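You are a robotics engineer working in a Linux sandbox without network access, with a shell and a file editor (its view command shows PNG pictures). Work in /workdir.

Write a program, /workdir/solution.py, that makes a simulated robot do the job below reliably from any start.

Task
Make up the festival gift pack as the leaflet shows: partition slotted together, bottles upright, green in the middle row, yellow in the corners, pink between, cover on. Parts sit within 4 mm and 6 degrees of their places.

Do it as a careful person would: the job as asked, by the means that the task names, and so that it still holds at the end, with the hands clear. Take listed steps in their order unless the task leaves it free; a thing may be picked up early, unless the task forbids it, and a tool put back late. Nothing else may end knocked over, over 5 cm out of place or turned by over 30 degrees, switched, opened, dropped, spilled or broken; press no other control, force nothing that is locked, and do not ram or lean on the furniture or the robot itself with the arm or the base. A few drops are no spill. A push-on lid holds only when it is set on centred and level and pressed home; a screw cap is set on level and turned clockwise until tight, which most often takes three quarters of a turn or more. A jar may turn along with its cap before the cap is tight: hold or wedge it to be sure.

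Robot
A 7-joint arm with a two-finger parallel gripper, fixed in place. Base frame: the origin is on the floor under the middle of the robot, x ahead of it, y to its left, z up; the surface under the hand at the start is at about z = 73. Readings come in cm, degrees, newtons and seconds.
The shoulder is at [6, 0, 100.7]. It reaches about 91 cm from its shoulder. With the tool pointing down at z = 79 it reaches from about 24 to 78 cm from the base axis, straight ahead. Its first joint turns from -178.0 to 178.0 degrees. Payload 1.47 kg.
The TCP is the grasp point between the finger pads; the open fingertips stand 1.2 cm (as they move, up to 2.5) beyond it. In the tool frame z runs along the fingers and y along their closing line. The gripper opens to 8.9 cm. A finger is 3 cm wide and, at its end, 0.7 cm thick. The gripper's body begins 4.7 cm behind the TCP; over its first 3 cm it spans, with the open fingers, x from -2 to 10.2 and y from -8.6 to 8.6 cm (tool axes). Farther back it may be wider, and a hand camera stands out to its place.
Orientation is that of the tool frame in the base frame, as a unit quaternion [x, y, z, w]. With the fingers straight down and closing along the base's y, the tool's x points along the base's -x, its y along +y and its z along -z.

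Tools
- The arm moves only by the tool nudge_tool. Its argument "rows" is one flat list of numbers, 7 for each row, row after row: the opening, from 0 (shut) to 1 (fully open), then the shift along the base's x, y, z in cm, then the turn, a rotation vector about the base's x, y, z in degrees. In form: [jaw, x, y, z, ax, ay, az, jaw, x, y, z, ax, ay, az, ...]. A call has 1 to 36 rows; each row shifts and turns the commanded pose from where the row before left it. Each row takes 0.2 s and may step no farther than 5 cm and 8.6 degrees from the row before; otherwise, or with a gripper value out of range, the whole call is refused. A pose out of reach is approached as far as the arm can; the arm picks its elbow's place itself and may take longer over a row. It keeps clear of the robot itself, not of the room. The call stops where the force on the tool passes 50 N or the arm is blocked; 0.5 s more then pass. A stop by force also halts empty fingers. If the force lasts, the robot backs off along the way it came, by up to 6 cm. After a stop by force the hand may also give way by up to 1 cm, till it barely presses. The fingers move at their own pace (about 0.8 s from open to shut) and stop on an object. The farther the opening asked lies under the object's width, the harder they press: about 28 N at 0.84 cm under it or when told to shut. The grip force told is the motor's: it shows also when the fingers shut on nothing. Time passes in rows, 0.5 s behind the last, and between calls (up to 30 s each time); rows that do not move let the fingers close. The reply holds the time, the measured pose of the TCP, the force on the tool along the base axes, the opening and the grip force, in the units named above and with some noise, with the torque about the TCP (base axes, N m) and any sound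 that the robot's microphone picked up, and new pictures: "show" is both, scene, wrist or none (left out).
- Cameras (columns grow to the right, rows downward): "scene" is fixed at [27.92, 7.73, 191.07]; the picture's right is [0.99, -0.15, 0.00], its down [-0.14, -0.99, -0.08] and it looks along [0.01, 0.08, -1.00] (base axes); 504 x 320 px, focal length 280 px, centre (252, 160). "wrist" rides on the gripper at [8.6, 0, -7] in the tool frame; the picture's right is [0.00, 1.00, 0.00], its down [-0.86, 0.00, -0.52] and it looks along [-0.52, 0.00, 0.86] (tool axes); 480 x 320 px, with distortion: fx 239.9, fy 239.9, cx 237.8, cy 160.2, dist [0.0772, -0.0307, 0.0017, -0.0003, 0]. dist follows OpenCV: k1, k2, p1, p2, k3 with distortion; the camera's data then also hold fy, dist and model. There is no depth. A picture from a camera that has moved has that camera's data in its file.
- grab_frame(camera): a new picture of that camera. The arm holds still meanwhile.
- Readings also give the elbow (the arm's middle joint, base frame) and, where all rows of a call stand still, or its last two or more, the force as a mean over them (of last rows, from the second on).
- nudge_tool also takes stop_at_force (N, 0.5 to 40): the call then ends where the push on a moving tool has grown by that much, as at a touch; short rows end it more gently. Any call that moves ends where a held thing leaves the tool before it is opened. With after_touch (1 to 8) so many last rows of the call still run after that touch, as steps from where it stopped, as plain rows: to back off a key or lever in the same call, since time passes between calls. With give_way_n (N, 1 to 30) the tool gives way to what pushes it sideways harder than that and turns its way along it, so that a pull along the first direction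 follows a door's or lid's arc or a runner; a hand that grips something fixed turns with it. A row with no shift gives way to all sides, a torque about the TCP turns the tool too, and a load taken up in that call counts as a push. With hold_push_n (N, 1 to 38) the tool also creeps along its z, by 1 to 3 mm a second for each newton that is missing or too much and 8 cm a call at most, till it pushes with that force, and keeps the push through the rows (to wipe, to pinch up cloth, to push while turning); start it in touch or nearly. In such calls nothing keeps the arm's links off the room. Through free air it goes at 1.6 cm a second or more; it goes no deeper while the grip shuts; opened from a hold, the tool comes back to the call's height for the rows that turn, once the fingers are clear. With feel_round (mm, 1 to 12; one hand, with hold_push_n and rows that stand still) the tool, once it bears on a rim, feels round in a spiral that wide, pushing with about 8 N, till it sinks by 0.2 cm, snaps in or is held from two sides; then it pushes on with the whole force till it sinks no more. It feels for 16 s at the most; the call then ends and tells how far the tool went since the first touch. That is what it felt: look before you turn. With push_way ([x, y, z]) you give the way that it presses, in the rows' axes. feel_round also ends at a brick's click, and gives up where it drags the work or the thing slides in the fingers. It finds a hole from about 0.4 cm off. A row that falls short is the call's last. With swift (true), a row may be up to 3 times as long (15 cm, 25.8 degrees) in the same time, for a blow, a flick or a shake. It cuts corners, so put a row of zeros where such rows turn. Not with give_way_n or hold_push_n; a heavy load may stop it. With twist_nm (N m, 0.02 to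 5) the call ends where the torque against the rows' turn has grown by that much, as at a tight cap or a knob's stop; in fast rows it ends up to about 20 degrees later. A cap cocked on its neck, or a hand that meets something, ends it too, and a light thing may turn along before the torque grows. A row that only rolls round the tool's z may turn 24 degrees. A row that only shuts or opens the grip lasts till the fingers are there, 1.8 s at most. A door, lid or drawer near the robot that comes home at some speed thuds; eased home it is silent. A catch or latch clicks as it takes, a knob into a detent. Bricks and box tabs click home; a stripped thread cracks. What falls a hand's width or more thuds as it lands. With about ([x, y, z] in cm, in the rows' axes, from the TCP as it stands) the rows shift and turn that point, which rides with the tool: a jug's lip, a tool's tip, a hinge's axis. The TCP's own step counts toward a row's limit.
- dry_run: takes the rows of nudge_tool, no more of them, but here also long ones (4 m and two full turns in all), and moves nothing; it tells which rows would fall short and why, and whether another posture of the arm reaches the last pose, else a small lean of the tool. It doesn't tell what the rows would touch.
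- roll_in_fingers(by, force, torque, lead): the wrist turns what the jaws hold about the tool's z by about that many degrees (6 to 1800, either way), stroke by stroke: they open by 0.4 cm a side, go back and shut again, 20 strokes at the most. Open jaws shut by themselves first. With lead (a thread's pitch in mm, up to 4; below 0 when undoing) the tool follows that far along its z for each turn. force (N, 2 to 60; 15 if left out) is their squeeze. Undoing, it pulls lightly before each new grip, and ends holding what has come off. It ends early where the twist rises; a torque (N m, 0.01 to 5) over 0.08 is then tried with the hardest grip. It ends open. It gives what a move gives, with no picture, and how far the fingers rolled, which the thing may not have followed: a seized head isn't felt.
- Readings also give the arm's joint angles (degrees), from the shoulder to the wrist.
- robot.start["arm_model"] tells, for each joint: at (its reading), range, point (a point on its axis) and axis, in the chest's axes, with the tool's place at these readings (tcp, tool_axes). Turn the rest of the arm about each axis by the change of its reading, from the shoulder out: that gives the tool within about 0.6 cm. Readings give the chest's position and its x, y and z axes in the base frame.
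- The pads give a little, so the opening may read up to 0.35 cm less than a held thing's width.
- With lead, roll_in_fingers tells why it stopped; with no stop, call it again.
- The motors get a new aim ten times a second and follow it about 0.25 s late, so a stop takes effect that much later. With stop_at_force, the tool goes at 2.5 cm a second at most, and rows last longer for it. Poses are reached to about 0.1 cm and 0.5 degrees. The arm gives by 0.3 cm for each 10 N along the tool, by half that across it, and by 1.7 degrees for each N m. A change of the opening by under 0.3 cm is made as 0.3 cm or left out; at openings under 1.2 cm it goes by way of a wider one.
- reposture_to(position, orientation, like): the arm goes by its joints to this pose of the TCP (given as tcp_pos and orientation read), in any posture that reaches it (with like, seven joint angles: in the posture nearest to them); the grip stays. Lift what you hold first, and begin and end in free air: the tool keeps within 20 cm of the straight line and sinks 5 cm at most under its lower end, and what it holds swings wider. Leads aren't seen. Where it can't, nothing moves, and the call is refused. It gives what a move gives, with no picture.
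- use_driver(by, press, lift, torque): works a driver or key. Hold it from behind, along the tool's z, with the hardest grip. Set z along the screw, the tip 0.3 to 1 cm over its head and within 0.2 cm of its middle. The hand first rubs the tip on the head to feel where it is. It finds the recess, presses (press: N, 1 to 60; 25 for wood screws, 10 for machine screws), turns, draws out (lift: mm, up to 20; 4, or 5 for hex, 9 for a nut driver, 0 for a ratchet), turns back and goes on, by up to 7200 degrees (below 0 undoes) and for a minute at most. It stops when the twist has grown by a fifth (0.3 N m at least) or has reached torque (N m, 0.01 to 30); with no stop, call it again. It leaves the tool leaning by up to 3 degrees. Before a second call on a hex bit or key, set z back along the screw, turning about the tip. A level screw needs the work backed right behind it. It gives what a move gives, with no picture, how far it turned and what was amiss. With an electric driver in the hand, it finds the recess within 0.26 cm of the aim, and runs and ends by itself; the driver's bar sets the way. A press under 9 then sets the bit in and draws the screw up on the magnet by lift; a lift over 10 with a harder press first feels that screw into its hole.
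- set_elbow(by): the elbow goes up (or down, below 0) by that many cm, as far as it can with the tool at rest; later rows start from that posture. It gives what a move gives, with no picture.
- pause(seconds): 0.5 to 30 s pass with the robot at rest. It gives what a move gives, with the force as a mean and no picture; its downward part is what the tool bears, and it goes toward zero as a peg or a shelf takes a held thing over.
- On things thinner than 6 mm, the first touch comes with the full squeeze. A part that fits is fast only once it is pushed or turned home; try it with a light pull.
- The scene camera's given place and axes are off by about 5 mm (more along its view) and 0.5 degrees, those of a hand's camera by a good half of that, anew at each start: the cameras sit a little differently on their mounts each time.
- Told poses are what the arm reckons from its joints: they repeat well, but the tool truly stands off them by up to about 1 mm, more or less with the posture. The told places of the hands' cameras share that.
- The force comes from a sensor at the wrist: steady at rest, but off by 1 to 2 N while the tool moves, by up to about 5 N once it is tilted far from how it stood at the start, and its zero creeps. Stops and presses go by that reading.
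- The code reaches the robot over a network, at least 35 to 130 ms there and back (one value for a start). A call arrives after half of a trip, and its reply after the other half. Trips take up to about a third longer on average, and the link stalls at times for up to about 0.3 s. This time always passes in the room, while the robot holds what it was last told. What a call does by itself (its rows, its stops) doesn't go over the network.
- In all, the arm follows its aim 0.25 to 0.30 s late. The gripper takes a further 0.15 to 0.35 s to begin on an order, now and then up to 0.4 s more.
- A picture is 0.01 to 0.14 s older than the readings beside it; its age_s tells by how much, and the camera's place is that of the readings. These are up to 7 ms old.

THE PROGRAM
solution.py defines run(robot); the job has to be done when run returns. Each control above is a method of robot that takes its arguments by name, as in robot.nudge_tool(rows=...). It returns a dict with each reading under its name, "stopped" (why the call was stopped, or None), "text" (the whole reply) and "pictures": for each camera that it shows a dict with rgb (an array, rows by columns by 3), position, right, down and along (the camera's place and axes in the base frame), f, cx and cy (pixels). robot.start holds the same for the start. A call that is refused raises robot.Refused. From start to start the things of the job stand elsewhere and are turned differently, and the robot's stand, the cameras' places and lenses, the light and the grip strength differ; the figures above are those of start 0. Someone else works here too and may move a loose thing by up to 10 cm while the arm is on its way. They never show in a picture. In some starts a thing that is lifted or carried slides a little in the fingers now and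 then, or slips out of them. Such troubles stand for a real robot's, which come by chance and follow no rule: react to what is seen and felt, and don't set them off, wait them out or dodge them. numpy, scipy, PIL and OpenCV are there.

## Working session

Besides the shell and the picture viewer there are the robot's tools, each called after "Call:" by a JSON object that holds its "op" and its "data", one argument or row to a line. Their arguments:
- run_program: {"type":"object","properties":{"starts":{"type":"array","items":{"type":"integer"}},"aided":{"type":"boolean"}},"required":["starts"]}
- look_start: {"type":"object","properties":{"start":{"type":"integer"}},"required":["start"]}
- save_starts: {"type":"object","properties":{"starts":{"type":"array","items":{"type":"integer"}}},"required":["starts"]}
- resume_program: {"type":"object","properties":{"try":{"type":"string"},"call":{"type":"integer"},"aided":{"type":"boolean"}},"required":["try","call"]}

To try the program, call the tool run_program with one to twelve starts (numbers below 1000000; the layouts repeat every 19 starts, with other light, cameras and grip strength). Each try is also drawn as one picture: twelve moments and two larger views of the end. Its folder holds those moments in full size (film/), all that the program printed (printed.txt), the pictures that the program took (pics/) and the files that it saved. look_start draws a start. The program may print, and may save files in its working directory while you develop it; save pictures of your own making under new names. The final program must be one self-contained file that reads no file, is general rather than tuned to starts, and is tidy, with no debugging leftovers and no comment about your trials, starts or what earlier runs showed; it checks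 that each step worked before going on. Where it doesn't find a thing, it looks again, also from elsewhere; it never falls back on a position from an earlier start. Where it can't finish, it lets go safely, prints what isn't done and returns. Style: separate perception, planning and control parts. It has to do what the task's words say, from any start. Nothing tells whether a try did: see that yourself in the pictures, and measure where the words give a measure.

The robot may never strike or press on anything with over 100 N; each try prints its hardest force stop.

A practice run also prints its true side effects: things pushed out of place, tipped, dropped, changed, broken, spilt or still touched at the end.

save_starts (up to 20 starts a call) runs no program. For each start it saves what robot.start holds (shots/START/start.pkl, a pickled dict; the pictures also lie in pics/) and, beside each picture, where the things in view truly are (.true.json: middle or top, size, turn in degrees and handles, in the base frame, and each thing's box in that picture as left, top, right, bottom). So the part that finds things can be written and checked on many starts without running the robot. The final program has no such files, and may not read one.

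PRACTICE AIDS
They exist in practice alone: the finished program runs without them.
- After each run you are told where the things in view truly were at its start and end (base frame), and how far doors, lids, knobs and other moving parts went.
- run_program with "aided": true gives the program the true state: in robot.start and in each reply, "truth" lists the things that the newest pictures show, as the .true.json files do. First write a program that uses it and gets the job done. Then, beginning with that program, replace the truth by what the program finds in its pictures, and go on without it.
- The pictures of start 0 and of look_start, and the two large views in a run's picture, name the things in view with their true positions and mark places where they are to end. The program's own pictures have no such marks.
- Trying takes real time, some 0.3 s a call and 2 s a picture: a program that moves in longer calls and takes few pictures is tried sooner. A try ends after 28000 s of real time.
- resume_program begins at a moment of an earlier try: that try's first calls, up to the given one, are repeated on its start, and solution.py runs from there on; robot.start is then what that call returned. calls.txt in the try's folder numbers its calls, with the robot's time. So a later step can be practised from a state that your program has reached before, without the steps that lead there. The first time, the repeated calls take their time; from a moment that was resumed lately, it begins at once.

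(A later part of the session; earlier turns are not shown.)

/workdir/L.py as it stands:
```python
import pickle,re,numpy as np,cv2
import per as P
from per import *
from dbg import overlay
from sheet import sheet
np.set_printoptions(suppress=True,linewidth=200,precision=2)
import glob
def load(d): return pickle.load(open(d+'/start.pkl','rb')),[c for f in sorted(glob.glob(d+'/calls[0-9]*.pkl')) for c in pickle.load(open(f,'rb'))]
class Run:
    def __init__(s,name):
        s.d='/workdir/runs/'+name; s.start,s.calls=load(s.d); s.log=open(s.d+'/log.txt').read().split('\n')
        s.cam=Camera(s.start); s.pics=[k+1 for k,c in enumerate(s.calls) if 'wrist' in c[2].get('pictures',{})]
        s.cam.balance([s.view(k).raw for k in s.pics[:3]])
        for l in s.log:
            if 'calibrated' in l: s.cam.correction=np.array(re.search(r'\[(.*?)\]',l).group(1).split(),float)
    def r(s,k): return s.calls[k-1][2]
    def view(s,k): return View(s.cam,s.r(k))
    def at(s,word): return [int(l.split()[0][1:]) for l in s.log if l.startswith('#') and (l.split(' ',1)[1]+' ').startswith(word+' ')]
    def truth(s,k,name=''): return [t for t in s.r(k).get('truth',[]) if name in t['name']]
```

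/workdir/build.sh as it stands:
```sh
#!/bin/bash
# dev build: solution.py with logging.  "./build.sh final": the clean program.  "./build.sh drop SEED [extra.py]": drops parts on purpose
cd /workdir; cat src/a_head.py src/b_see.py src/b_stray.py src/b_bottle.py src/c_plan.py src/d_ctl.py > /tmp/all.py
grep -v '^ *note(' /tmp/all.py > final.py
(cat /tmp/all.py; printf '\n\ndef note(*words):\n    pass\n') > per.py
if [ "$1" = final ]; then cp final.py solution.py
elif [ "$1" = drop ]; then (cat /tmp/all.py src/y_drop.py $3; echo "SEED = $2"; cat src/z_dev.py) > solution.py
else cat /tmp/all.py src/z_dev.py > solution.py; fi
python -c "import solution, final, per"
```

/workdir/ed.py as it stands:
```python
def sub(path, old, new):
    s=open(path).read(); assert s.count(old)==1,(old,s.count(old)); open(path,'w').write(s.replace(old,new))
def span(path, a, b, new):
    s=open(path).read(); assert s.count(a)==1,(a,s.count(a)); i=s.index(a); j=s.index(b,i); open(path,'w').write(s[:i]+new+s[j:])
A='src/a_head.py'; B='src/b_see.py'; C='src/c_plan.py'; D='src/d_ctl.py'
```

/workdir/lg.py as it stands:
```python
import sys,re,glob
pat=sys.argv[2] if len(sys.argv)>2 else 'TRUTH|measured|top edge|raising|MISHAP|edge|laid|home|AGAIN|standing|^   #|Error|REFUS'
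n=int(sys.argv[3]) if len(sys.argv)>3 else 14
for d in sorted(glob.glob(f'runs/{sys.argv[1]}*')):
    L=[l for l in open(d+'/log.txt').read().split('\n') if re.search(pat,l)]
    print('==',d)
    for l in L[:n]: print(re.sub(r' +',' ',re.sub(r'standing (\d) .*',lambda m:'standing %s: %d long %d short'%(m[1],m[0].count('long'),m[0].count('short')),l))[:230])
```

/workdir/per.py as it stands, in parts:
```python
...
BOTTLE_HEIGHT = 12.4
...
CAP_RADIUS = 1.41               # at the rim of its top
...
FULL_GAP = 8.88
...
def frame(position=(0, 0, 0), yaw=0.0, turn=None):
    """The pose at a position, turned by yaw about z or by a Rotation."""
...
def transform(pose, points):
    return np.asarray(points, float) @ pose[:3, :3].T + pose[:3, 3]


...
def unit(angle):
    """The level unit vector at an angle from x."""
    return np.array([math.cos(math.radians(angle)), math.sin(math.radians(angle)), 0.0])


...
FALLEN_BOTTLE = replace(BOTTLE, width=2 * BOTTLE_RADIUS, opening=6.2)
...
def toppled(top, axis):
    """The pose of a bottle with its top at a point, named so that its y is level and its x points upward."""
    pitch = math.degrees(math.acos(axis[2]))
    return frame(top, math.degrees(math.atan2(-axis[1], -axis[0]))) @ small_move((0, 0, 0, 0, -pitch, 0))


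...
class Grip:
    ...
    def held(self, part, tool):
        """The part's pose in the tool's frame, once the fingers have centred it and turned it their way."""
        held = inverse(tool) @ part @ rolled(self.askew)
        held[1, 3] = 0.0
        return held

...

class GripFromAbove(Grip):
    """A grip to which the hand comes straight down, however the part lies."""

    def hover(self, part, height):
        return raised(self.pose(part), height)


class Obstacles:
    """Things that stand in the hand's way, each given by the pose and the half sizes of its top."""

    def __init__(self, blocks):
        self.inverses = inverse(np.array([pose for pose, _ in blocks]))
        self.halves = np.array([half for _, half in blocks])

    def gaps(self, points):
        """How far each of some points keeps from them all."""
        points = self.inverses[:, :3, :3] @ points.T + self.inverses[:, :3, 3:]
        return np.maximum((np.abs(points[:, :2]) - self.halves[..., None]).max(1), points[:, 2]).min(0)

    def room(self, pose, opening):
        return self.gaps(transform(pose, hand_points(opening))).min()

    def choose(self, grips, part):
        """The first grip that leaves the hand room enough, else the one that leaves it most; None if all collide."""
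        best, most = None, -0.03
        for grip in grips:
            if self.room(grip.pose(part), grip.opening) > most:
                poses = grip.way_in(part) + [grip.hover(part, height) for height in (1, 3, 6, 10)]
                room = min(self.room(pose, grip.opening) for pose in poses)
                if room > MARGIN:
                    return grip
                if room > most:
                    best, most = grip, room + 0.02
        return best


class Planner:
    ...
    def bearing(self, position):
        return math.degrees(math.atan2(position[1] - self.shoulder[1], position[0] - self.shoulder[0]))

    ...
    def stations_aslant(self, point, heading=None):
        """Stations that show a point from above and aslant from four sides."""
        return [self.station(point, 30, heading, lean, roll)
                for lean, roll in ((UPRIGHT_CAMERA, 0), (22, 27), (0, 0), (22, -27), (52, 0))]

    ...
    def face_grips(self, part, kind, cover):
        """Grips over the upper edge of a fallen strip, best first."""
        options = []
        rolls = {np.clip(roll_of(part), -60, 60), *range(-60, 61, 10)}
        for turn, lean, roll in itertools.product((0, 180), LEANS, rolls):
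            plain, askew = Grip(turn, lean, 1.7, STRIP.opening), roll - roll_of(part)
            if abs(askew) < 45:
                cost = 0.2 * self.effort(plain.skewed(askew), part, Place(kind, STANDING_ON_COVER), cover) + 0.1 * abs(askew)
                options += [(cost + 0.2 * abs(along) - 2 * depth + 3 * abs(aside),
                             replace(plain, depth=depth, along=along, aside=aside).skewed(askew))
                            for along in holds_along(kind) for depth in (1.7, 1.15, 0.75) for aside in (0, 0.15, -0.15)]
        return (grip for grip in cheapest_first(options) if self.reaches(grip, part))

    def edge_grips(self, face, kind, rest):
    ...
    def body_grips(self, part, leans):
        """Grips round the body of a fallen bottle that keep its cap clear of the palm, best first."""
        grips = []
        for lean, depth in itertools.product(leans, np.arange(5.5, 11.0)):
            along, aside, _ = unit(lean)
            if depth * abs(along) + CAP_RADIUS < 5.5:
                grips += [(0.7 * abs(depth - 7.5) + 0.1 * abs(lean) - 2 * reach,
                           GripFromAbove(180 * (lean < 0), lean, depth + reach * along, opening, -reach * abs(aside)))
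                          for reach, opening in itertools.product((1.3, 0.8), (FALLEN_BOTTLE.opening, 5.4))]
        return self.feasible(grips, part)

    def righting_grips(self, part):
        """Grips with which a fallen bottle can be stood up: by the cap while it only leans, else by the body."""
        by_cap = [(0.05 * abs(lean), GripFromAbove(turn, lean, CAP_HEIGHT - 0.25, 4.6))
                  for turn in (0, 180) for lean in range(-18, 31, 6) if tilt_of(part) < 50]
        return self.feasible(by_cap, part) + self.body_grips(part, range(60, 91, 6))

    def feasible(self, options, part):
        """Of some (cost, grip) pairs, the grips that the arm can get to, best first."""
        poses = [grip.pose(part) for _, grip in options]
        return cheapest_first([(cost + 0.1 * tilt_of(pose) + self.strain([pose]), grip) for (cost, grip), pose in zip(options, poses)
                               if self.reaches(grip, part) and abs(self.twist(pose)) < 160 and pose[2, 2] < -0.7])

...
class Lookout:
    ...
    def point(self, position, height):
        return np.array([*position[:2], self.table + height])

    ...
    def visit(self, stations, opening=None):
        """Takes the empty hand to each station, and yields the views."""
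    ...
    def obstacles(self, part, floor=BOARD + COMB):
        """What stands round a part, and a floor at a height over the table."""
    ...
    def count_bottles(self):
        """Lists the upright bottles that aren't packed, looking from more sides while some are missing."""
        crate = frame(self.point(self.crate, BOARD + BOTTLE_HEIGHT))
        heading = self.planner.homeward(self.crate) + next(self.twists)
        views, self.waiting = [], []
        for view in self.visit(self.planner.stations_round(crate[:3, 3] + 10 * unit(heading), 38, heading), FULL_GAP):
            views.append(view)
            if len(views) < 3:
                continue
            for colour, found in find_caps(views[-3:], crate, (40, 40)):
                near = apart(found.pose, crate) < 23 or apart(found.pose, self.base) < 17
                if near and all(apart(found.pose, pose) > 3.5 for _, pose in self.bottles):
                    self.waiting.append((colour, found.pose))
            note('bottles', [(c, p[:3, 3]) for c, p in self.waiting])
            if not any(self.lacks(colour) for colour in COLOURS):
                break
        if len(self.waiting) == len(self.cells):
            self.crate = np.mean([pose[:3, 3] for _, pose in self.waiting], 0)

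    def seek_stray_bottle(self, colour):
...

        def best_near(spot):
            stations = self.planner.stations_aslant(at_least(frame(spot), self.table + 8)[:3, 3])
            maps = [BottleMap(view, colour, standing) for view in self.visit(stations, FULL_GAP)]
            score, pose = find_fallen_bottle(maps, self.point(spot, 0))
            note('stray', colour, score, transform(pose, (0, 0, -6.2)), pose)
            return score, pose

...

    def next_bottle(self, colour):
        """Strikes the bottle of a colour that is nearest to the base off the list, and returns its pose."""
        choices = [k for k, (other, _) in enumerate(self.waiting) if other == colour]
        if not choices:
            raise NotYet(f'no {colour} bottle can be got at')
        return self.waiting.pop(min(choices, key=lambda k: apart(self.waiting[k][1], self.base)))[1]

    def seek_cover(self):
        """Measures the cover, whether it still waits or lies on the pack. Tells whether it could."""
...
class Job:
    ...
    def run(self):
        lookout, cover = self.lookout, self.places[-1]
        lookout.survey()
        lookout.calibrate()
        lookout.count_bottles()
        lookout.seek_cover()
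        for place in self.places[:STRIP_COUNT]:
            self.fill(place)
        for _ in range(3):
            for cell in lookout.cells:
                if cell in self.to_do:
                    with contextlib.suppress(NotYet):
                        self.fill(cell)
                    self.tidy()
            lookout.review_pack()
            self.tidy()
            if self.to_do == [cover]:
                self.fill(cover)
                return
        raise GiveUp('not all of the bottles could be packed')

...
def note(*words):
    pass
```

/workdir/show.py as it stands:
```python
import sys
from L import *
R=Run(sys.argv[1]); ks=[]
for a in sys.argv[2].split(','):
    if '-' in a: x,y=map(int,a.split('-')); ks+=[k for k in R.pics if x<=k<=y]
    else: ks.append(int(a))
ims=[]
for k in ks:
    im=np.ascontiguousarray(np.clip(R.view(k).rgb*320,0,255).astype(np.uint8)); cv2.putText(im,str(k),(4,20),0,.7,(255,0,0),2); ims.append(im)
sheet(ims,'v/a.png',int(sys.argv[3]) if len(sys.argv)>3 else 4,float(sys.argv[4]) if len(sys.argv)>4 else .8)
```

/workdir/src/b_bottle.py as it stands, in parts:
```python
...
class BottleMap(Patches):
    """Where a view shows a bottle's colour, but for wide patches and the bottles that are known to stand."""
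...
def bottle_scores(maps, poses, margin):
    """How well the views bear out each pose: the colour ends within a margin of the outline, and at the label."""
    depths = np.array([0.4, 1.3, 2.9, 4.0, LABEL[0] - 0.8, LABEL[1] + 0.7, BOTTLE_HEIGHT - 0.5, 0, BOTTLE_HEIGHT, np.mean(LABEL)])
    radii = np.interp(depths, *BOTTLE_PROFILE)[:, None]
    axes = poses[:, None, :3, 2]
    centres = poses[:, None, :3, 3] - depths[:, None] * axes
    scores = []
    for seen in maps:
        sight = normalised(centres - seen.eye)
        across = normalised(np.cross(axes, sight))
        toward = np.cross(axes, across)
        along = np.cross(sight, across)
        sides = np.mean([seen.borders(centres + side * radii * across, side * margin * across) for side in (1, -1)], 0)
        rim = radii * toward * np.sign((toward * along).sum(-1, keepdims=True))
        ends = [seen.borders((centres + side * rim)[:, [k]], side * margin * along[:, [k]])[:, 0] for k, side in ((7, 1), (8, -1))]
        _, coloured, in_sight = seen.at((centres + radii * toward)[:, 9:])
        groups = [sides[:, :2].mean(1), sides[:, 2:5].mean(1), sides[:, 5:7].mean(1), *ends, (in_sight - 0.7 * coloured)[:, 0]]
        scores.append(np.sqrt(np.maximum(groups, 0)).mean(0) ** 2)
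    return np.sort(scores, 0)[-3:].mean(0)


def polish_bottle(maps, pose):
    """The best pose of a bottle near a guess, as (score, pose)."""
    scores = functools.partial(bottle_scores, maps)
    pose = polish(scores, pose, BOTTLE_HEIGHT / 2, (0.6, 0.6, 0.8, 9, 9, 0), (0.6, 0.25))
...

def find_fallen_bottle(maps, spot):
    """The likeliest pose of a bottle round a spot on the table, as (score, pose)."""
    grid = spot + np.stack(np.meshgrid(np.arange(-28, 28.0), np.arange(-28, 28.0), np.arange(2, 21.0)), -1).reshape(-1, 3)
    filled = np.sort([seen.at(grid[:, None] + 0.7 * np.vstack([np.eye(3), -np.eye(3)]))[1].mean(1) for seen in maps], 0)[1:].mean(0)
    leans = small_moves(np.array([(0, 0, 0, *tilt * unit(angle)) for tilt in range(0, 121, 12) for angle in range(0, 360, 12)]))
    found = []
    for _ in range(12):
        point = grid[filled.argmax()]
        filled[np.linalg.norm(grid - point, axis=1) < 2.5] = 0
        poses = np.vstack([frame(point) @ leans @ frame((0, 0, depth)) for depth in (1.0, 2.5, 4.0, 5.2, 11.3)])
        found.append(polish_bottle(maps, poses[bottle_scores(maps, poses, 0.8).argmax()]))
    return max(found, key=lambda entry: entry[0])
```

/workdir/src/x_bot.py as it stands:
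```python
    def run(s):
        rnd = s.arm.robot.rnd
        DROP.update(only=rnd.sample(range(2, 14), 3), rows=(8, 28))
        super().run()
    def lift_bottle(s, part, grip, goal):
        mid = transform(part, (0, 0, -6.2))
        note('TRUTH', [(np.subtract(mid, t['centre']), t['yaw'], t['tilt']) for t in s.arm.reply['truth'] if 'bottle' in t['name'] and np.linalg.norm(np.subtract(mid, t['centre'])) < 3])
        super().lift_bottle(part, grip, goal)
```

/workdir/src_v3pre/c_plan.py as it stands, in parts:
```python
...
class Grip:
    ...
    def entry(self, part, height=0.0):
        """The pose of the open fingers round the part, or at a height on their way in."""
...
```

```bash
cd /workdir; python lg.py 041 'DROPPED|stray|TRUTH|righting|laid|MISHAP|^   #|REFUS|Error' 26 | sed 's/GripFromAbove//; s/np.float64//g; s/, aside=0.0, askew=0.0, lead_in=()//' | grep -v 'stop=dropped' | cut -c1-200
```

```text
== runs/041_start3
 #239 t=600.8 [67.72, 27.78, 93.29] gap 0.0 stop=stopped in row 6: the held thing left the tool; the commande []
#239 MISHAP the part slipped out of the fingers
#274 DROPPED 11 (39.15 57.12 101.38)
#274 MISHAP the part slipped out of the fingers
#296 stray yellow 0.76 [52.13 51.86 75.47] <[57.48 54.42 73.69] yaw 30.7 tilt 73.2>
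#302 stray yellow 0.97 [51.44 51.5 74.93] <[57.12 53.97 74.69] yaw 24.1 tilt 87.8>
#302 TRUTH (([-0.06 -0.1 -0.27] 114.00 90))
#302 righting <[57.12 53.97 74.69] yaw -156.5 tilt 87.8> (turn=0, lean=90, depth=(7.5), opening=6.2, along=(-1.3)) 2.21 -25.55
#311 laid [ 0.02 0. -0.21] 0.20 (103.80 68.50 -22.70 90.10 14.40 -62.70 14.80)
#338 DROPPED 10 (40.23 45.40 101.51)
#338 MISHAP the part slipped out of the fingers
== runs/041_start4
 #168 t=400.1 [50.17, 12.98, 101.47] gap 3.38 stop= ['heard: thud']
#169 DROPPED 0 (50.17 12.97 101.47)
#169 MISHAP the part slipped out of the fingers
#191 stray green 0.69 [53.15 4.72 75.97] <[57.5 0.31 75.69] yaw -49.0 tilt 87.4>
#197 stray green 0.85 [53.07 5.03 75.85] <[57.61 0.81 76.06] yaw -40.1 tilt 88.0>
#229 stray green 0.69 [53.13 4.85 76.1 ] <[57.5 0.46 75.81] yaw -49.1 tilt 87.3>
#235 stray green 0.87 [53.04 5.04 75.93] <[57.59 0.83 75.95] yaw -42.6 tilt 89.8>
 #274 t=677.8 [46.42, 26.08, 101.45] gap 3.27 stop= ['heard: thud']
#275 DROPPED 12 (46.44 26.06 101.48)
#275 MISHAP the part slipped out of the fingers
#297 stray pink 0.96 [47.44 31.92 75.33] <[44.07 37.11 74.96] yaw -61.7 tilt 86.5>
#303 stray pink 0.86 [47.4 32.24 76.79] <[44.26 37.28 78.56] yaw -28.1 tilt 73.3>
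#303 TRUTH (([-0.2 0.34 1.59] -147.00 90))
#303 righting <[44.26 37.28 78.56] yaw -58.1 tilt 73.3> (turn=0, lean=66, depth=(8.02875763599854), opening=6.2, along=(-1.1876090949353812)) 7.34 85.18
#312 laid [-0.01 0.05 0.85] 0.31 (88.40 29.50 -8.00 137.50 -3.70 -53.30 5.20)
#450 stray green 0.89 [53.27 4.61 75.9 ] <[57.69 0.27 75.57] yaw -47.3 tilt 86.9>
#456 stray green 1.00 [53.01 4.94 76.04] <[57.6 0.77 75.91] yaw -43.4 tilt 88.8>
#456 TRUTH (([-0.09 0.04 0.04] -131.00 90))
#456 righting <[57.6 0.77 75.91] yaw 137.7 tilt 88.8> (turn=0, lean=60, depth=(8.15), opening=6.2, along=(-1.12583302491977)) 31.23 -48.91
 #462 t=1149.9 [48.02, 25.4, 94.42] gap 4.9 stop= ['heard: thud']
#463 DROPPED 11 (48.02 25.39 94.42)
#463 MISHAP the part slipped out of the fingers
#486 stray green 1.00 [49.24 21.84 75.19] <[55.43 21.6 75.36] yaw -2.1 tilt 88.4>
#492 stray green 1.00 [49.24 21.84 75.24] <[55.43 21.58 75.4 ] yaw -2.2 tilt 88.5>
#492 TRUTH (([-0.06 -0.06 0.04] -93.00 90))
#492 righting <[55.43 21.58 75.4 ] yaw 177.6 tilt 88.5> (turn=0, lean=60, depth=(8.15), opening=6.2, along=(-1.12583302491977)) 28.52 -29.59
== runs/041_start52
 #70 t=175.9 [1.33, 64.21, 87.87] gap 0.0 stop=stopped in row 7: the held thing left the tool; the commande []
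#70 MISHAP the part slipped out of the fingers
#100 MISHAP the part does not sit right in the fingers
#137 laid [ 0.05 -0.03 -0.16] 0.24 (73.50 49.50 2.20 60.50 23.20 62.40 -77.00)
 #230 t=556.5 [49.87, 25.33, 93.73] gap 0.0 stop=stopped in row 6: the held thing left the tool; the commande []
#230 MISHAP the part slipped out of the fingers
 #327 t=802.5 [71.92, 22.33, 101.33] gap 3.4 stop= ['heard: thud']
#328 DROPPED 10 (71.92 22.33 101.32)
#328 MISHAP the part slipped out of the fingers
#350 stray pink 0.55 [71.42 23.01 82.29] <[67.8 25.51 86.66] yaw -6.7 tilt 45.2>
#356 stray pink 0.88 [72.31 22.54 80.49] <[72.55 22.66 86.69] yaw -0.2 tilt 2.4>
 #395 t=977.5 [49.92, 47.12, 101.42] gap 3.4 stop= ['heard: thud']
#396 DROPPED 7 (49.94 47.11 101.42)
#396 MISHAP the part slipped out of the fingers
#418 stray yellow 0.93 [55.91 45.72 78.12] <[52.24 49.12 81.78] yaw -17.1 tilt 53.8>
#424 stray yellow 0.90 [55.75 46.01 77.71] <[51.96 49.75 80.89] yaw -19.4 tilt 59.1>
#424 TRUTH ()
#424 righting <[51.96 49.75 80.89] yaw -44.6 tilt 59.1> (turn=0, lean=72, depth=(7.747213595499958), opening=6.2, along=(-0.7608452130361228)) 12.86 93.87
#433 laid [-0.01 0.02 -0.02] 0.42 (94.40 53.10 -7.50 96.50 8.60 -41.00 1.40)
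== runs/041_start53
 #132 t=337.1 [49.93, 15.29, 101.5] gap 3.33 stop= ['heard: thud']
#133 DROPPED 13 (49.93 15.29 101.49)
#133 MISHAP the part slipped out of the fingers
#160 DROPPED 7 (53.41 6.64 101.52)
#160 MISHAP the part slipped out of the fingers
#182 stray green 1.00 [52.64 -5.22 75.43] <[ 54.1 -11.24 75.76] yaw -62.9 tilt 87.0>
#189 stray green 1.00 [52.64 -5.27 75.49] <[ 54.09 -11.3 75.65] yaw -69.4 tilt 88.5>
#189 TRUTH (([-0.06 0.03 0.09] -176.00 89))
#189 righting <[ 54.09 -11.3 75.65] yaw 103.5 tilt 88.5> (turn=0, lean=60, depth=(8.15), opening=6.2, along=(-1.12583302491977)) 28.50 -70.92
#199 laid [ 0.02 0.06 -0.17] 0.38 (54.90 32.70 -16.20 125.60 -14.50 -38.90 16.10)
 #225 t=573.9 [51.54, -2.2, 101.5] gap 3.4 stop= ['heard: thud']
#226 DROPPED 7 (51.53 -2.21 101.50)
#226 MISHAP the part slipped out of the fingers
#248 stray green 0.99 [36.9 -1.57 75.17] <[34.87 4.27 75.64] yaw -64.6 tilt 85.7>
 #255 t=647.5 [30.92, -4.7, 97.89] gap 8.87 stop= ["out of reach, approached as far as the arm can: row 5 (row 5: the arm would meet the robot's body; short by 0.4 cm and 1.0 degrees)"]
#256 stray green 1.00 [37.07 -1.59 75.26] <[34.72 4.14 75.4 ] yaw -64.8 tilt 88.7>
#256 TRUTH (([-0.03 0.01 0.06] 21.00 90))
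#256 righting <[34.72 4.14 75.4 ] yaw -67.7 tilt 88.7> (turn=0, lean=60, depth=(8.15), opening=6.2, along=(-1.12583302491977)) 28.71 116.45
#265 laid [ 0.07 0.01 -0.11] 0.15 (44.00 31.50 -2.50 126.30 -7.90 -38.00 4.90)
#300 stray pink 0.32 [72.98 -6.12 71.3 ] <[71.31 -3.77 76.78] yaw -3.4 tilt 27.8>
#307 stray pink 0.32 [77.7 -4.19 78.29] <[72.43 -3.54 75.09] yaw 7.3 tilt 58.9>
#314 stray pink 0.41 [75.17 -6.67 75.62] <[72.87 -3.18 80.19] yaw -9.0 tilt 42.5>
#321 stray pink 0.26 [69.83 -1.46 80.51] <[65.41 1.95 83.21] yaw -17.1 tilt 64.3>
#328 stray pink 0.31 [77.41 -2.03 77.6 ] <[72.26 -4.56 75.27] yaw 48.5 tilt 67.9>
#335 stray pink 0.26 [90.42 15. 88.69] <[86.71 19.21 91.34] yaw -25.4 tilt 64.7>
#367 stray pink 0.32 [72.49 -4.98 78.41] <[69.49 -3.22 83.54] yaw -4.6 tilt 34.1>
== runs/041_start7
 #184 t=454.1 [62.84, 32.54, 101.3] gap 3.32 stop= ['heard: thud']
#185 DROPPED 2 (62.85 32.53 101.31)
#185 MISHAP the part slipped out of the fingers
 #218 t=535.8 [48.76, 30.06, 101.4] gap 3.27 stop= ['heard: thud']
#219 DROPPED 12 (48.77 30.08 101.39)
#219 MISHAP the part slipped out of the fingers
#241 stray pink 0.98 [44.91 21.69 75.25] <[40.08 17.83 75.64] yaw 35.4 tilt 86.4>
#247 stray pink 0.99 [45.05 21.76 75.3 ] <[40.15 17.97 75.44] yaw 36.6 tilt 88.8>
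#279 stray pink 0.97 [44.93 21.71 75.28] <[40.08 17.86 75.61] yaw 36.5 tilt 87.0>
#285 stray pink 0.99 [45.01 21.73 75.32] <[40.13 17.92 75.52] yaw 36.9 tilt 88.2>
 #292 t=738.8 [52.41, 33.86, 101.3] gap 3.32 stop= ['heard: thud']
#293 DROPPED 12 (52.41 33.86 101.31)
#293 MISHAP the part slipped out of the fingers
#315 stray pink 0.99 [44.92 21.72 75.23] <[40.09 17.86 75.68] yaw 36.3 tilt 85.9>
#321 stray pink 0.99 [45.02 21.75 75.26] <[40.14 17.93 75.45] yaw 36.5 tilt 88.3>
#353 stray pink 0.98 [44.92 21.69 75.4 ] <[40.03 17.88 75.57] yaw 37.0 tilt 88.5>
#359 stray pink 0.99 [45.04 21.74 75.34] <[40.16 17.93 75.6 ] yaw 35.9 tilt 87.5>
#375 stray pink 0.98 [44.93 21.69 75.4 ] <[40.04 17.88 75.55] yaw 37.1 tilt 88.7>
#381 stray pink 0.99 [45.03 21.75 75.28] <[40.16 17.92 75.57] yaw 36.4 tilt 87.4>
#481 stray pink 0.98 [44.91 21.66 75.34] <[40.03 17.85 75.41] yaw 37.4 tilt 89.4>
#487 stray pink 1.00 [45.04 21.74 75.25] <[40.14 17.94 75.45] yaw 36.1 tilt 88.1>
#503 stray pink 0.97 [44.94 21.7 75.2 ] <[40.09 17.87 75.6 ] yaw 35.0 tilt 86.2>
#509 stray pink 0.99 [45.01 21.72 75.24] <[40.12 17.91 75.45] yaw 36.0 tilt 88.0>
#543 stray pink 0.98 [44.94 21.7 75.19] <[40.1 17.86 75.75] yaw 34.0 tilt 84.8>
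#549 stray pink 1.00 [45.01 21.74 75.26] <[40.11 17.94 75.42] yaw 36.5 tilt 88.6>
#565 stray pink 0.99 [44.93 21.71 75.23] <[40.09 17.86 75.67] yaw 34.7 tilt 85.9>
== runs/041_start8
 #176 t=425.6 [49.64, -0.11, 101.52] gap 3.39 stop= ['heard: thud']
#177 DROPPED 2 (49.66 -0.11 101.54)
#177 MISHAP the part slipped out of the fingers
 REFUSED reposture_to it found no way there; nothing moved
#200 stray green 0.92 [39.87 -4.95 76.04] <[35.11 -8.92 75.96] yaw 40.5 tilt 89.3>
 #206 t=504.0 [31.94, -5.38, 98.65] gap 8.9 stop= ['out of reach, approached as far as the arm can: row 7 (row 7: joint 2, 4 at its end (1 is at the shoulder); short by 1.6 cm and 5.0 degrees)']
#207 stray green 0.99 [40.07 -4.97 76.08] <[35.38 -9. 76.49] yaw 37.2 tilt 86.2>
 #246 t=612.4 [53.99, 9.72, 101.51] gap 3.39 stop= ['heard: thud']
#247 DROPPED 13 (54.00 9.71 101.51)
#247 MISHAP the part slipped out of the fingers
#269 stray pink 0.95 [51.44 -6.76 76. ] <[ 55.3 -11.61 76.18] yaw -49.2 tilt 88.4>
#275 stray pink 0.97 [51.45 -6.68 75.97] <[ 55.23 -11.59 76.11] yaw -49.7 tilt 88.7>
#307 stray pink 0.95 [51.43 -6.82 75.91] <[ 55.37 -11.6 76.23] yaw -46.6 tilt 87.0>
#313 stray pink 0.97 [51.49 -6.69 76.2 ] <[ 55.23 -11.61 75.82] yaw -57.6 tilt 86.5>
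 #352 t=889.1 [61.28, -4.54, 101.52] gap 3.26 stop= ['heard: thud']
#353 DROPPED 3 (61.29 -4.55 101.52)
#353 MISHAP the part slipped out of the fingers
#375 stray yellow 0.98 [ 58.27 -15.23 76.08] <[ 54.42 -20.08 76.41] yaw 47.3 tilt 86.9>
#381 stray yellow 0.98 [ 58.25 -15.19 76.12] <[ 54.43 -20.08 76.08] yaw 52.3 tilt 89.6>
#381 TRUTH ()
#381 righting <[ 54.43 -20.08 76.08] yaw 51.9 tilt 89.6> (turn=0, lean=60, depth=(8.15), opening=6.2, along=(-1.12583302491977)) 30.38 -112.54
#390 laid [-0.01 0.1 -0.04] 0.17 (88.80 55.50 -62.60 113.20 -33.40 -39.50 70.20)
#456 stray green 0.91 [39.89 -5.01 76.04] <[35.14 -8.99 75.96] yaw 40.7 tilt 89.3>
 #462 t=1168.0 [31.94, -5.43, 98.61] gap 8.9 stop= ['out of reach, approached as far as the arm can: row 7 (row 7: joint 2, 4 at its end (1 is at the shoulder); short by 1.6 cm and 5.0 degrees)']
#463 stray green 0.98 [40.15 -4.97 76.09] <[35.43 -9. 76.27] yaw 39.0 tilt 88.3>
#463 TRUTH (([-0.15 0.03 0.09] -51.00 90))
```

```bash
cd /workdir; grep -n 'bottles' runs/041_start53/log.txt | sed 's/  */ /g' | awk '{n=gsub(/\[/,"["); print $1, n}' | tr '\n' ';' | cut -c1-900; echo; grep 'bottles' runs/041_start53/log.txt | sed -n '1p;5p' | sed 's/  */ /g'; python show.py 041_start53 286-307 4 .75
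```

```text
2:#19 10;3:#20 10;4:#21 10;5:#22 10;6:#23 10;76:#170 6;77:#171 7;78:#172 7;79:#173 7;80:#174 7;104:#236 5;105:#237 6;106:#238 6;107:#239 6;108:#240 6;126:#288 6;127:#289 6;128:#290 6;129:#291 6;130:#292 6;145:#355 5;146:#356 6;147:#357 6;148:#358 6;149:#359 6;164:#422 3;165:#423 3;166:#424 3;167:#425 3;168:#426 4;183:#489 3;184:#490 3;185:#491 3;186:#492 3;187:#493 3;195:#540 3;196:#541 3;197:#542 3;198:#543 3;199:#544 3;215:#613 2;216:#614 2;217:#615 2;218:#616 2;219:#617 2;235:#686 1;236:#687 1;237:#688 1;238:#689 1;239:#690 1;274:#774 0;275:#775 0;276:#776 0;277:#777 0;278:#778 0;294:#837 0;295:#838 0;296:#839 0;297:#840 0;298:#841 0;

#19 bottles ((green [ 51.51 -13.41 86.26]) (green [ 59.13 -13.75 86.09]) (green [ 36.33 -12.65 86.22]) (green [ 43.96 -13.04 86.41]) (pink [ 43.22 -28.84 86.51]) (pink [ 50.74 -28.97 86.78]) (pink [ 58.32 -29.56 86.44]) (yellow [ 58.68 -21.71 86.25]) (yellow [ 43.59 -20.95 86.49]) (yellow [ 51.14 -21.2 86.68]))
#23 bottles ((green [ 51.51 -13.41 86.26]) (green [ 59.13 -13.75 86.09]) (green [ 36.33 -12.65 86.22]) (green [ 43.96 -13.04 86.41]) (pink [ 43.22 -28.84 86.51]) (pink [ 50.74 -28.97 86.78]) (pink [ 58.32 -29.56 86.44]) (yellow [ 58.68 -21.71 86.25]) (yellow [ 43.59 -20.95 86.49]) (yellow [ 51.14 -21.2 86.68]))
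```

View /workdir/v/a.png

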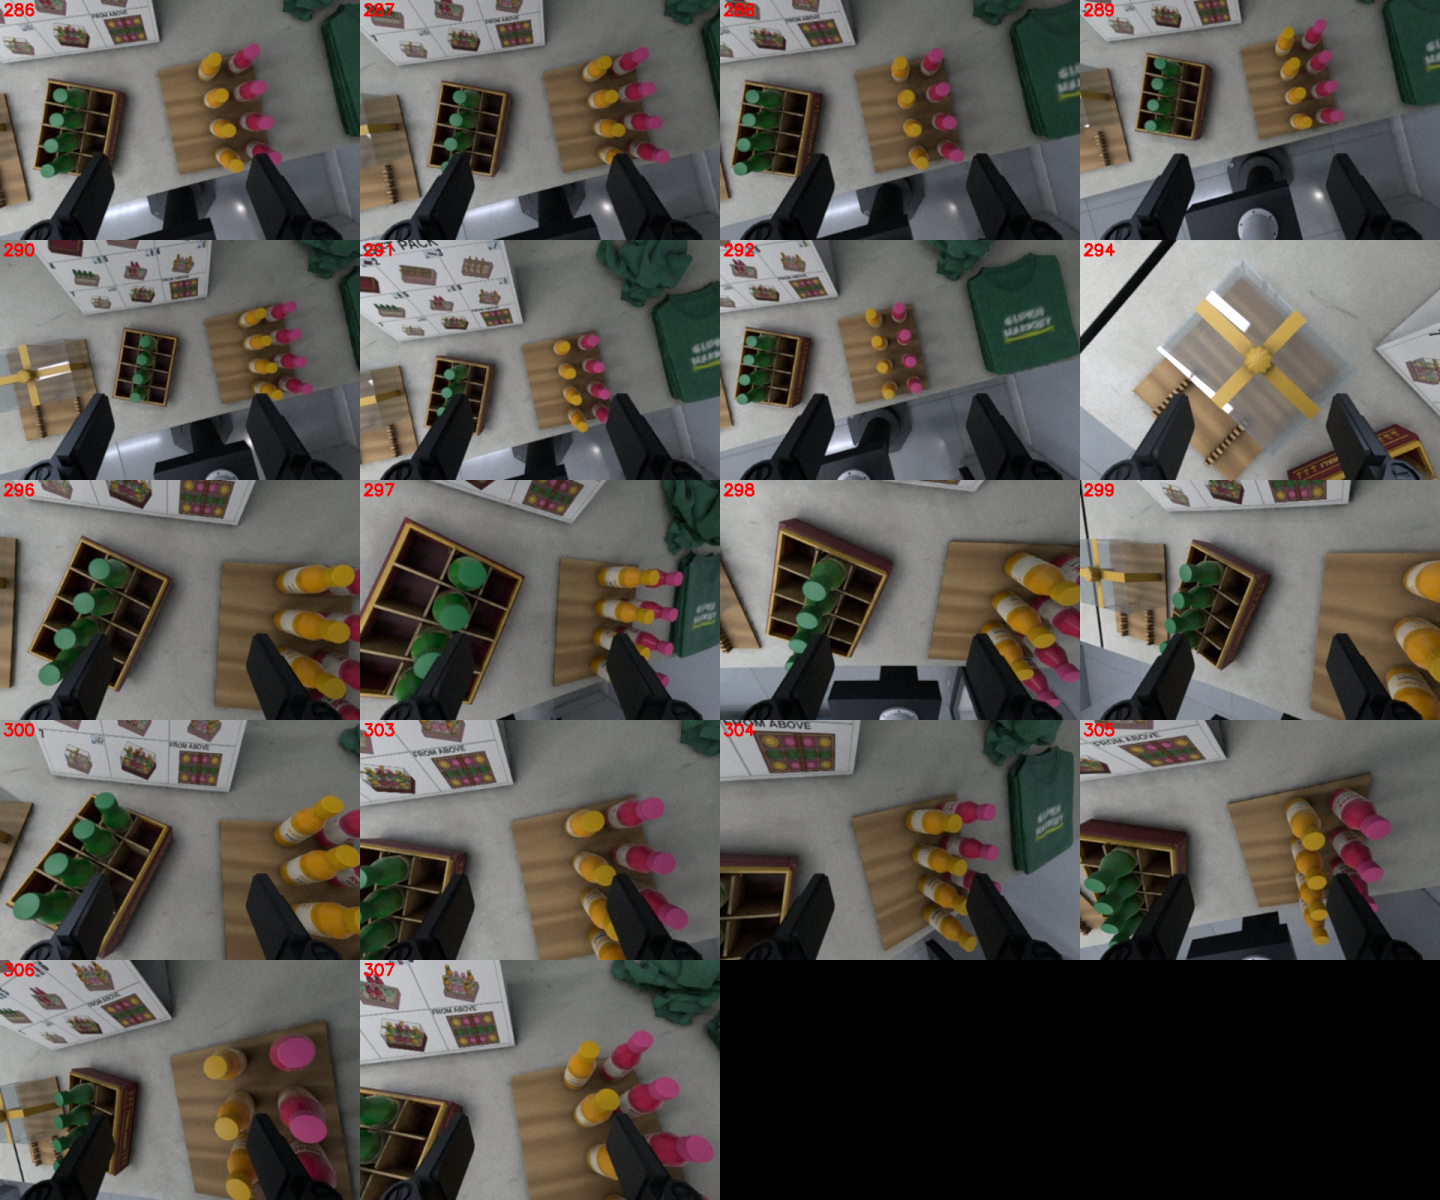

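```bash
cd /workdir; cat > e_tmp.py <<'E'
from ed import *
F='src/b_bottle.py'
sub(F,"    return np.sort(scores, 0)[-3:].mean(0)","    return np.sort(scores, 0)[-round(0.6 * len(maps)):].mean(0)")
sub(F,"    return max(found, key=lambda entry: entry[0])","    return polish_bottle(maps, max(found, key=lambda entry: entry[0])[1])")
span(C,"class GripFromAbove(Grip):","class Obstacles:",'''class HeadOnGrip(Grip):
    """A grip to which the hand comes along its fingers, however the part lies."""

    def hover(self, part, height):
        return self.pose(part) @ frame((0, 0, -height))


''')
span(C,"        grips = []\n        for lean, depth","    def righting_grips",'''        options = []
        for lean, roll, depth in itertools.product(leans, range(-24, 25, 12), np.arange(5.5, 11.0)):
            along, across, _ = unit(abs(lean))
            if depth * abs(along) + CAP_RADIUS < 5.5:
                cost = 0.7 * abs(depth - 7.5) + 0.3 * max(0, lean - 72) + 0.1 * abs(roll)
                for reach, opening in itertools.product((1.3, 0.8), (FALLEN_BOTTLE.opening, 5.4)):
                    x, y, _ = -reach * across * unit(roll)
                    options.append((cost - 2 * reach, HeadOnGrip(roll + 180 * (lean < 0), lean, depth + reach * along, opening, x, y)))
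        return self.feasible(options, part)

''')
sub(C,"GripFromAbove(turn","HeadOnGrip(turn")
sub(C,"""        held[1, 3] = 0.0
        return held""","""        held[1, 3] = 0.0
        return held""")
sub(D,"""        if len(self.waiting) == len(self.cells):
            self.crate = np.mean([pose[:3, 3] for _, pose in self.waiting], 0)
""","""
    def locate_crate(self):
        \"\"\"Counts the bottles while the crate is full, each time round the middle of those found before.\"\"\"
        for _ in range(3):
            self.count_bottles()
            if self.waiting:
                self.crate = np.mean([pose[:3, 3] for _, pose in self.waiting], 0)
            if len(self.waiting) >= len(self.cells):
                return
""")
sub(D,"        lookout.count_bottles()\n        lookout.seek_cover()","        lookout.locate_crate()\n        lookout.seek_cover()")
span(D,"        def best_near(spot):","    def next_bottle",'''        def maps_of(spot):
            stations = self.planner.stations_aslant(self.point(spot, max(8.0, spot[2] - self.table)))
            return [BottleMap(view, colour, standing) for view in self.visit(stations, FULL_GAP)]

        crate, base = self.point(self.crate, 0), self.point(self.base[:3, 3], 0)
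        outward = 12 * unit(self.planner.bearing(crate))
        for spot in ((crate + base) / 2, crate, base, crate + outward, crate - 0.7 * outward, 1.4 * crate - 0.4 * base,
                     self.point(self.cover[:3, 3], 17)):
            maps = maps_of(spot)
            score, pose = find_fallen_bottle(maps, self.point(spot, 0))
            note('stray', colour, score, transform(pose, (0, 0, -6.2)), pose)
            if score > 0.5:
                middle = transform(pose, (0, 0, -BOTTLE_HEIGHT / 2))
                score, pose = find_fallen_bottle(maps + maps_of(middle), self.point(middle, 0))
                note('stray2', colour, score, transform(pose, (0, 0, -6.2)), pose)
                if score > 0.6:
                    return toppled(pose[:3, 3], pose[:3, 2])
        return None

''')
E
python e_tmp.py; ./build.sh
cat > t73.py <<'E'
from L import *
import time
for name in sorted(glob.glob('runs/041_*')):
    R=Run(name[5:]); S=[l for l in R.log if ' stray ' in l]; seen=set()
    for a,b in zip(S,S[1:]):
        ka,kb=int(a.split()[0][1:]),int(b.split()[0][1:])
        if float(a.split()[3])<=.5 or kb-ka>8: continue
        colour=a.split()[2]; mid=np.array(re.search(r'\[(.*?)\]',a).group(1).split(),float)
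        if tuple(mid.round()) in seen: continue
        seen.add(tuple(mid.round()))
        views=[R.view(p) for p in R.pics if p<=kb][-10:]
        T=[t for p in R.pics if ka-6<p<=kb for t in R.truth(p,'bottle')]
        base=[t for p in R.pics if p<=kb for t in R.truth(p,'base')][-1]; table=base['centre'][2]-3
        nm={'green':'khus','pink':'rose','yellow':'mango'}[colour]
        caps=[frame(c+(0,0,6.2) if 0 else np.add(c,(0,0,6.2))) for c in {tuple(t['centre']) for t in T if t['tilt']<5 and nm in t['name']}]
        t0=time.time(); s,p=find_fallen_bottle([BottleMap(v,colour,caps) for v in views],np.r_[mid[:2],table]); m=transform(p,(0,0,-6.2))
        tr=[t for t in T if np.linalg.norm(m-t['centre'])<3]
        print(name[5:],kb,colour,f'{time.time()-t0:.1f}s {s:.2f} (was {b.split()[3]}) tilt {math.degrees(math.acos(p[2,2])):.1f}',(m-tr[0]['centre'],tr[0]['tilt']) if tr else m)
E
python t73.py
```

```text
041_start3 302 yellow 3.7s 0.91 (was 0.97) tilt 88.5 (array([-0.02, -0.03, -0.09]), 90)
041_start4 197 green 3.8s 0.77 (was 0.85) tilt 87.9 (array([-0.14, -0.  , -0.04]), 90)
041_start4 303 pink 3.8s 0.91 (was 0.86) tilt 92.8 (array([-0.15,  0.  ,  0.02]), 90)
041_start4 492 green 3.8s 1.00 (was 1.00) tilt 88.9 (array([-0.07, -0.05,  0.04]), 90)
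041_start52 356 pink 3.5s 0.66 (was 0.88) tilt 2.4 [72.3  22.44 80.18]
041_start52 424 yellow 3.9s 0.90 (was 0.90) tilt 57.5 [55.86 45.92 77.72]
041_start53 189 green 3.8s 1.00 (was 1.00) tilt 88.6 (array([-0.06,  0.04,  0.07]), 89)
041_start53 256 green 3.6s 1.00 (was 1.00) tilt 88.8 (array([-0.06,  0.02,  0.03]), 90)
041_start53 593 yellow 3.7s 0.55 (was 0.62) tilt 7.9 [58.05 45.95 79.32]
041_start53 666 yellow 3.4s 0.57 (was 0.61) tilt 101.6 [57.8  41.04 83.38]
041_start53 712 yellow 3.2s 0.67 (was 0.78) tilt 1.1 [ 58.67 -21.78  79.95]
041_start7 247 pink 3.5s 0.98 (was 0.99) tilt 87.2 (array([-0.09,  0.03,  0.12]), 90)
041_start8 207 green 3.3s 0.97 (was 0.99) tilt 89.5 (array([-0.25,  0.01,  0.12]), 90)
041_start8 275 pink 3.1s 0.95 (was 0.97) tilt 89.5 [51.45 -6.7  76.03]
041_start8 381 yellow 3.4s 0.98 (was 0.98) tilt 88.0 [ 58.25 -15.22  76.08]
041_start8 514 pink 3.2s 0.99 (was 0.99) tilt 89.8 [51.66 -6.41 75.92]
```

```bash
cd /workdir; cat > e_tmp.py <<'E'
from ed import *
sub(D,"""                if score > 0.6:
                    return toppled""","""                axis = transform(pose, np.outer(np.linspace(-2, -10, 5), (0, 0, 1)))
                if score > 0.6 and self.obstacles(pose, floor=0.0).gaps(axis).min() > 0.5:
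                    return toppled""")
E
python e_tmp.py; sed -i 's/rows=(8, 28)/rows=(7, 26)/' src/x_bot.py; ./build.sh drop 11 src/x_bot.py
```

```text
(no output)
```

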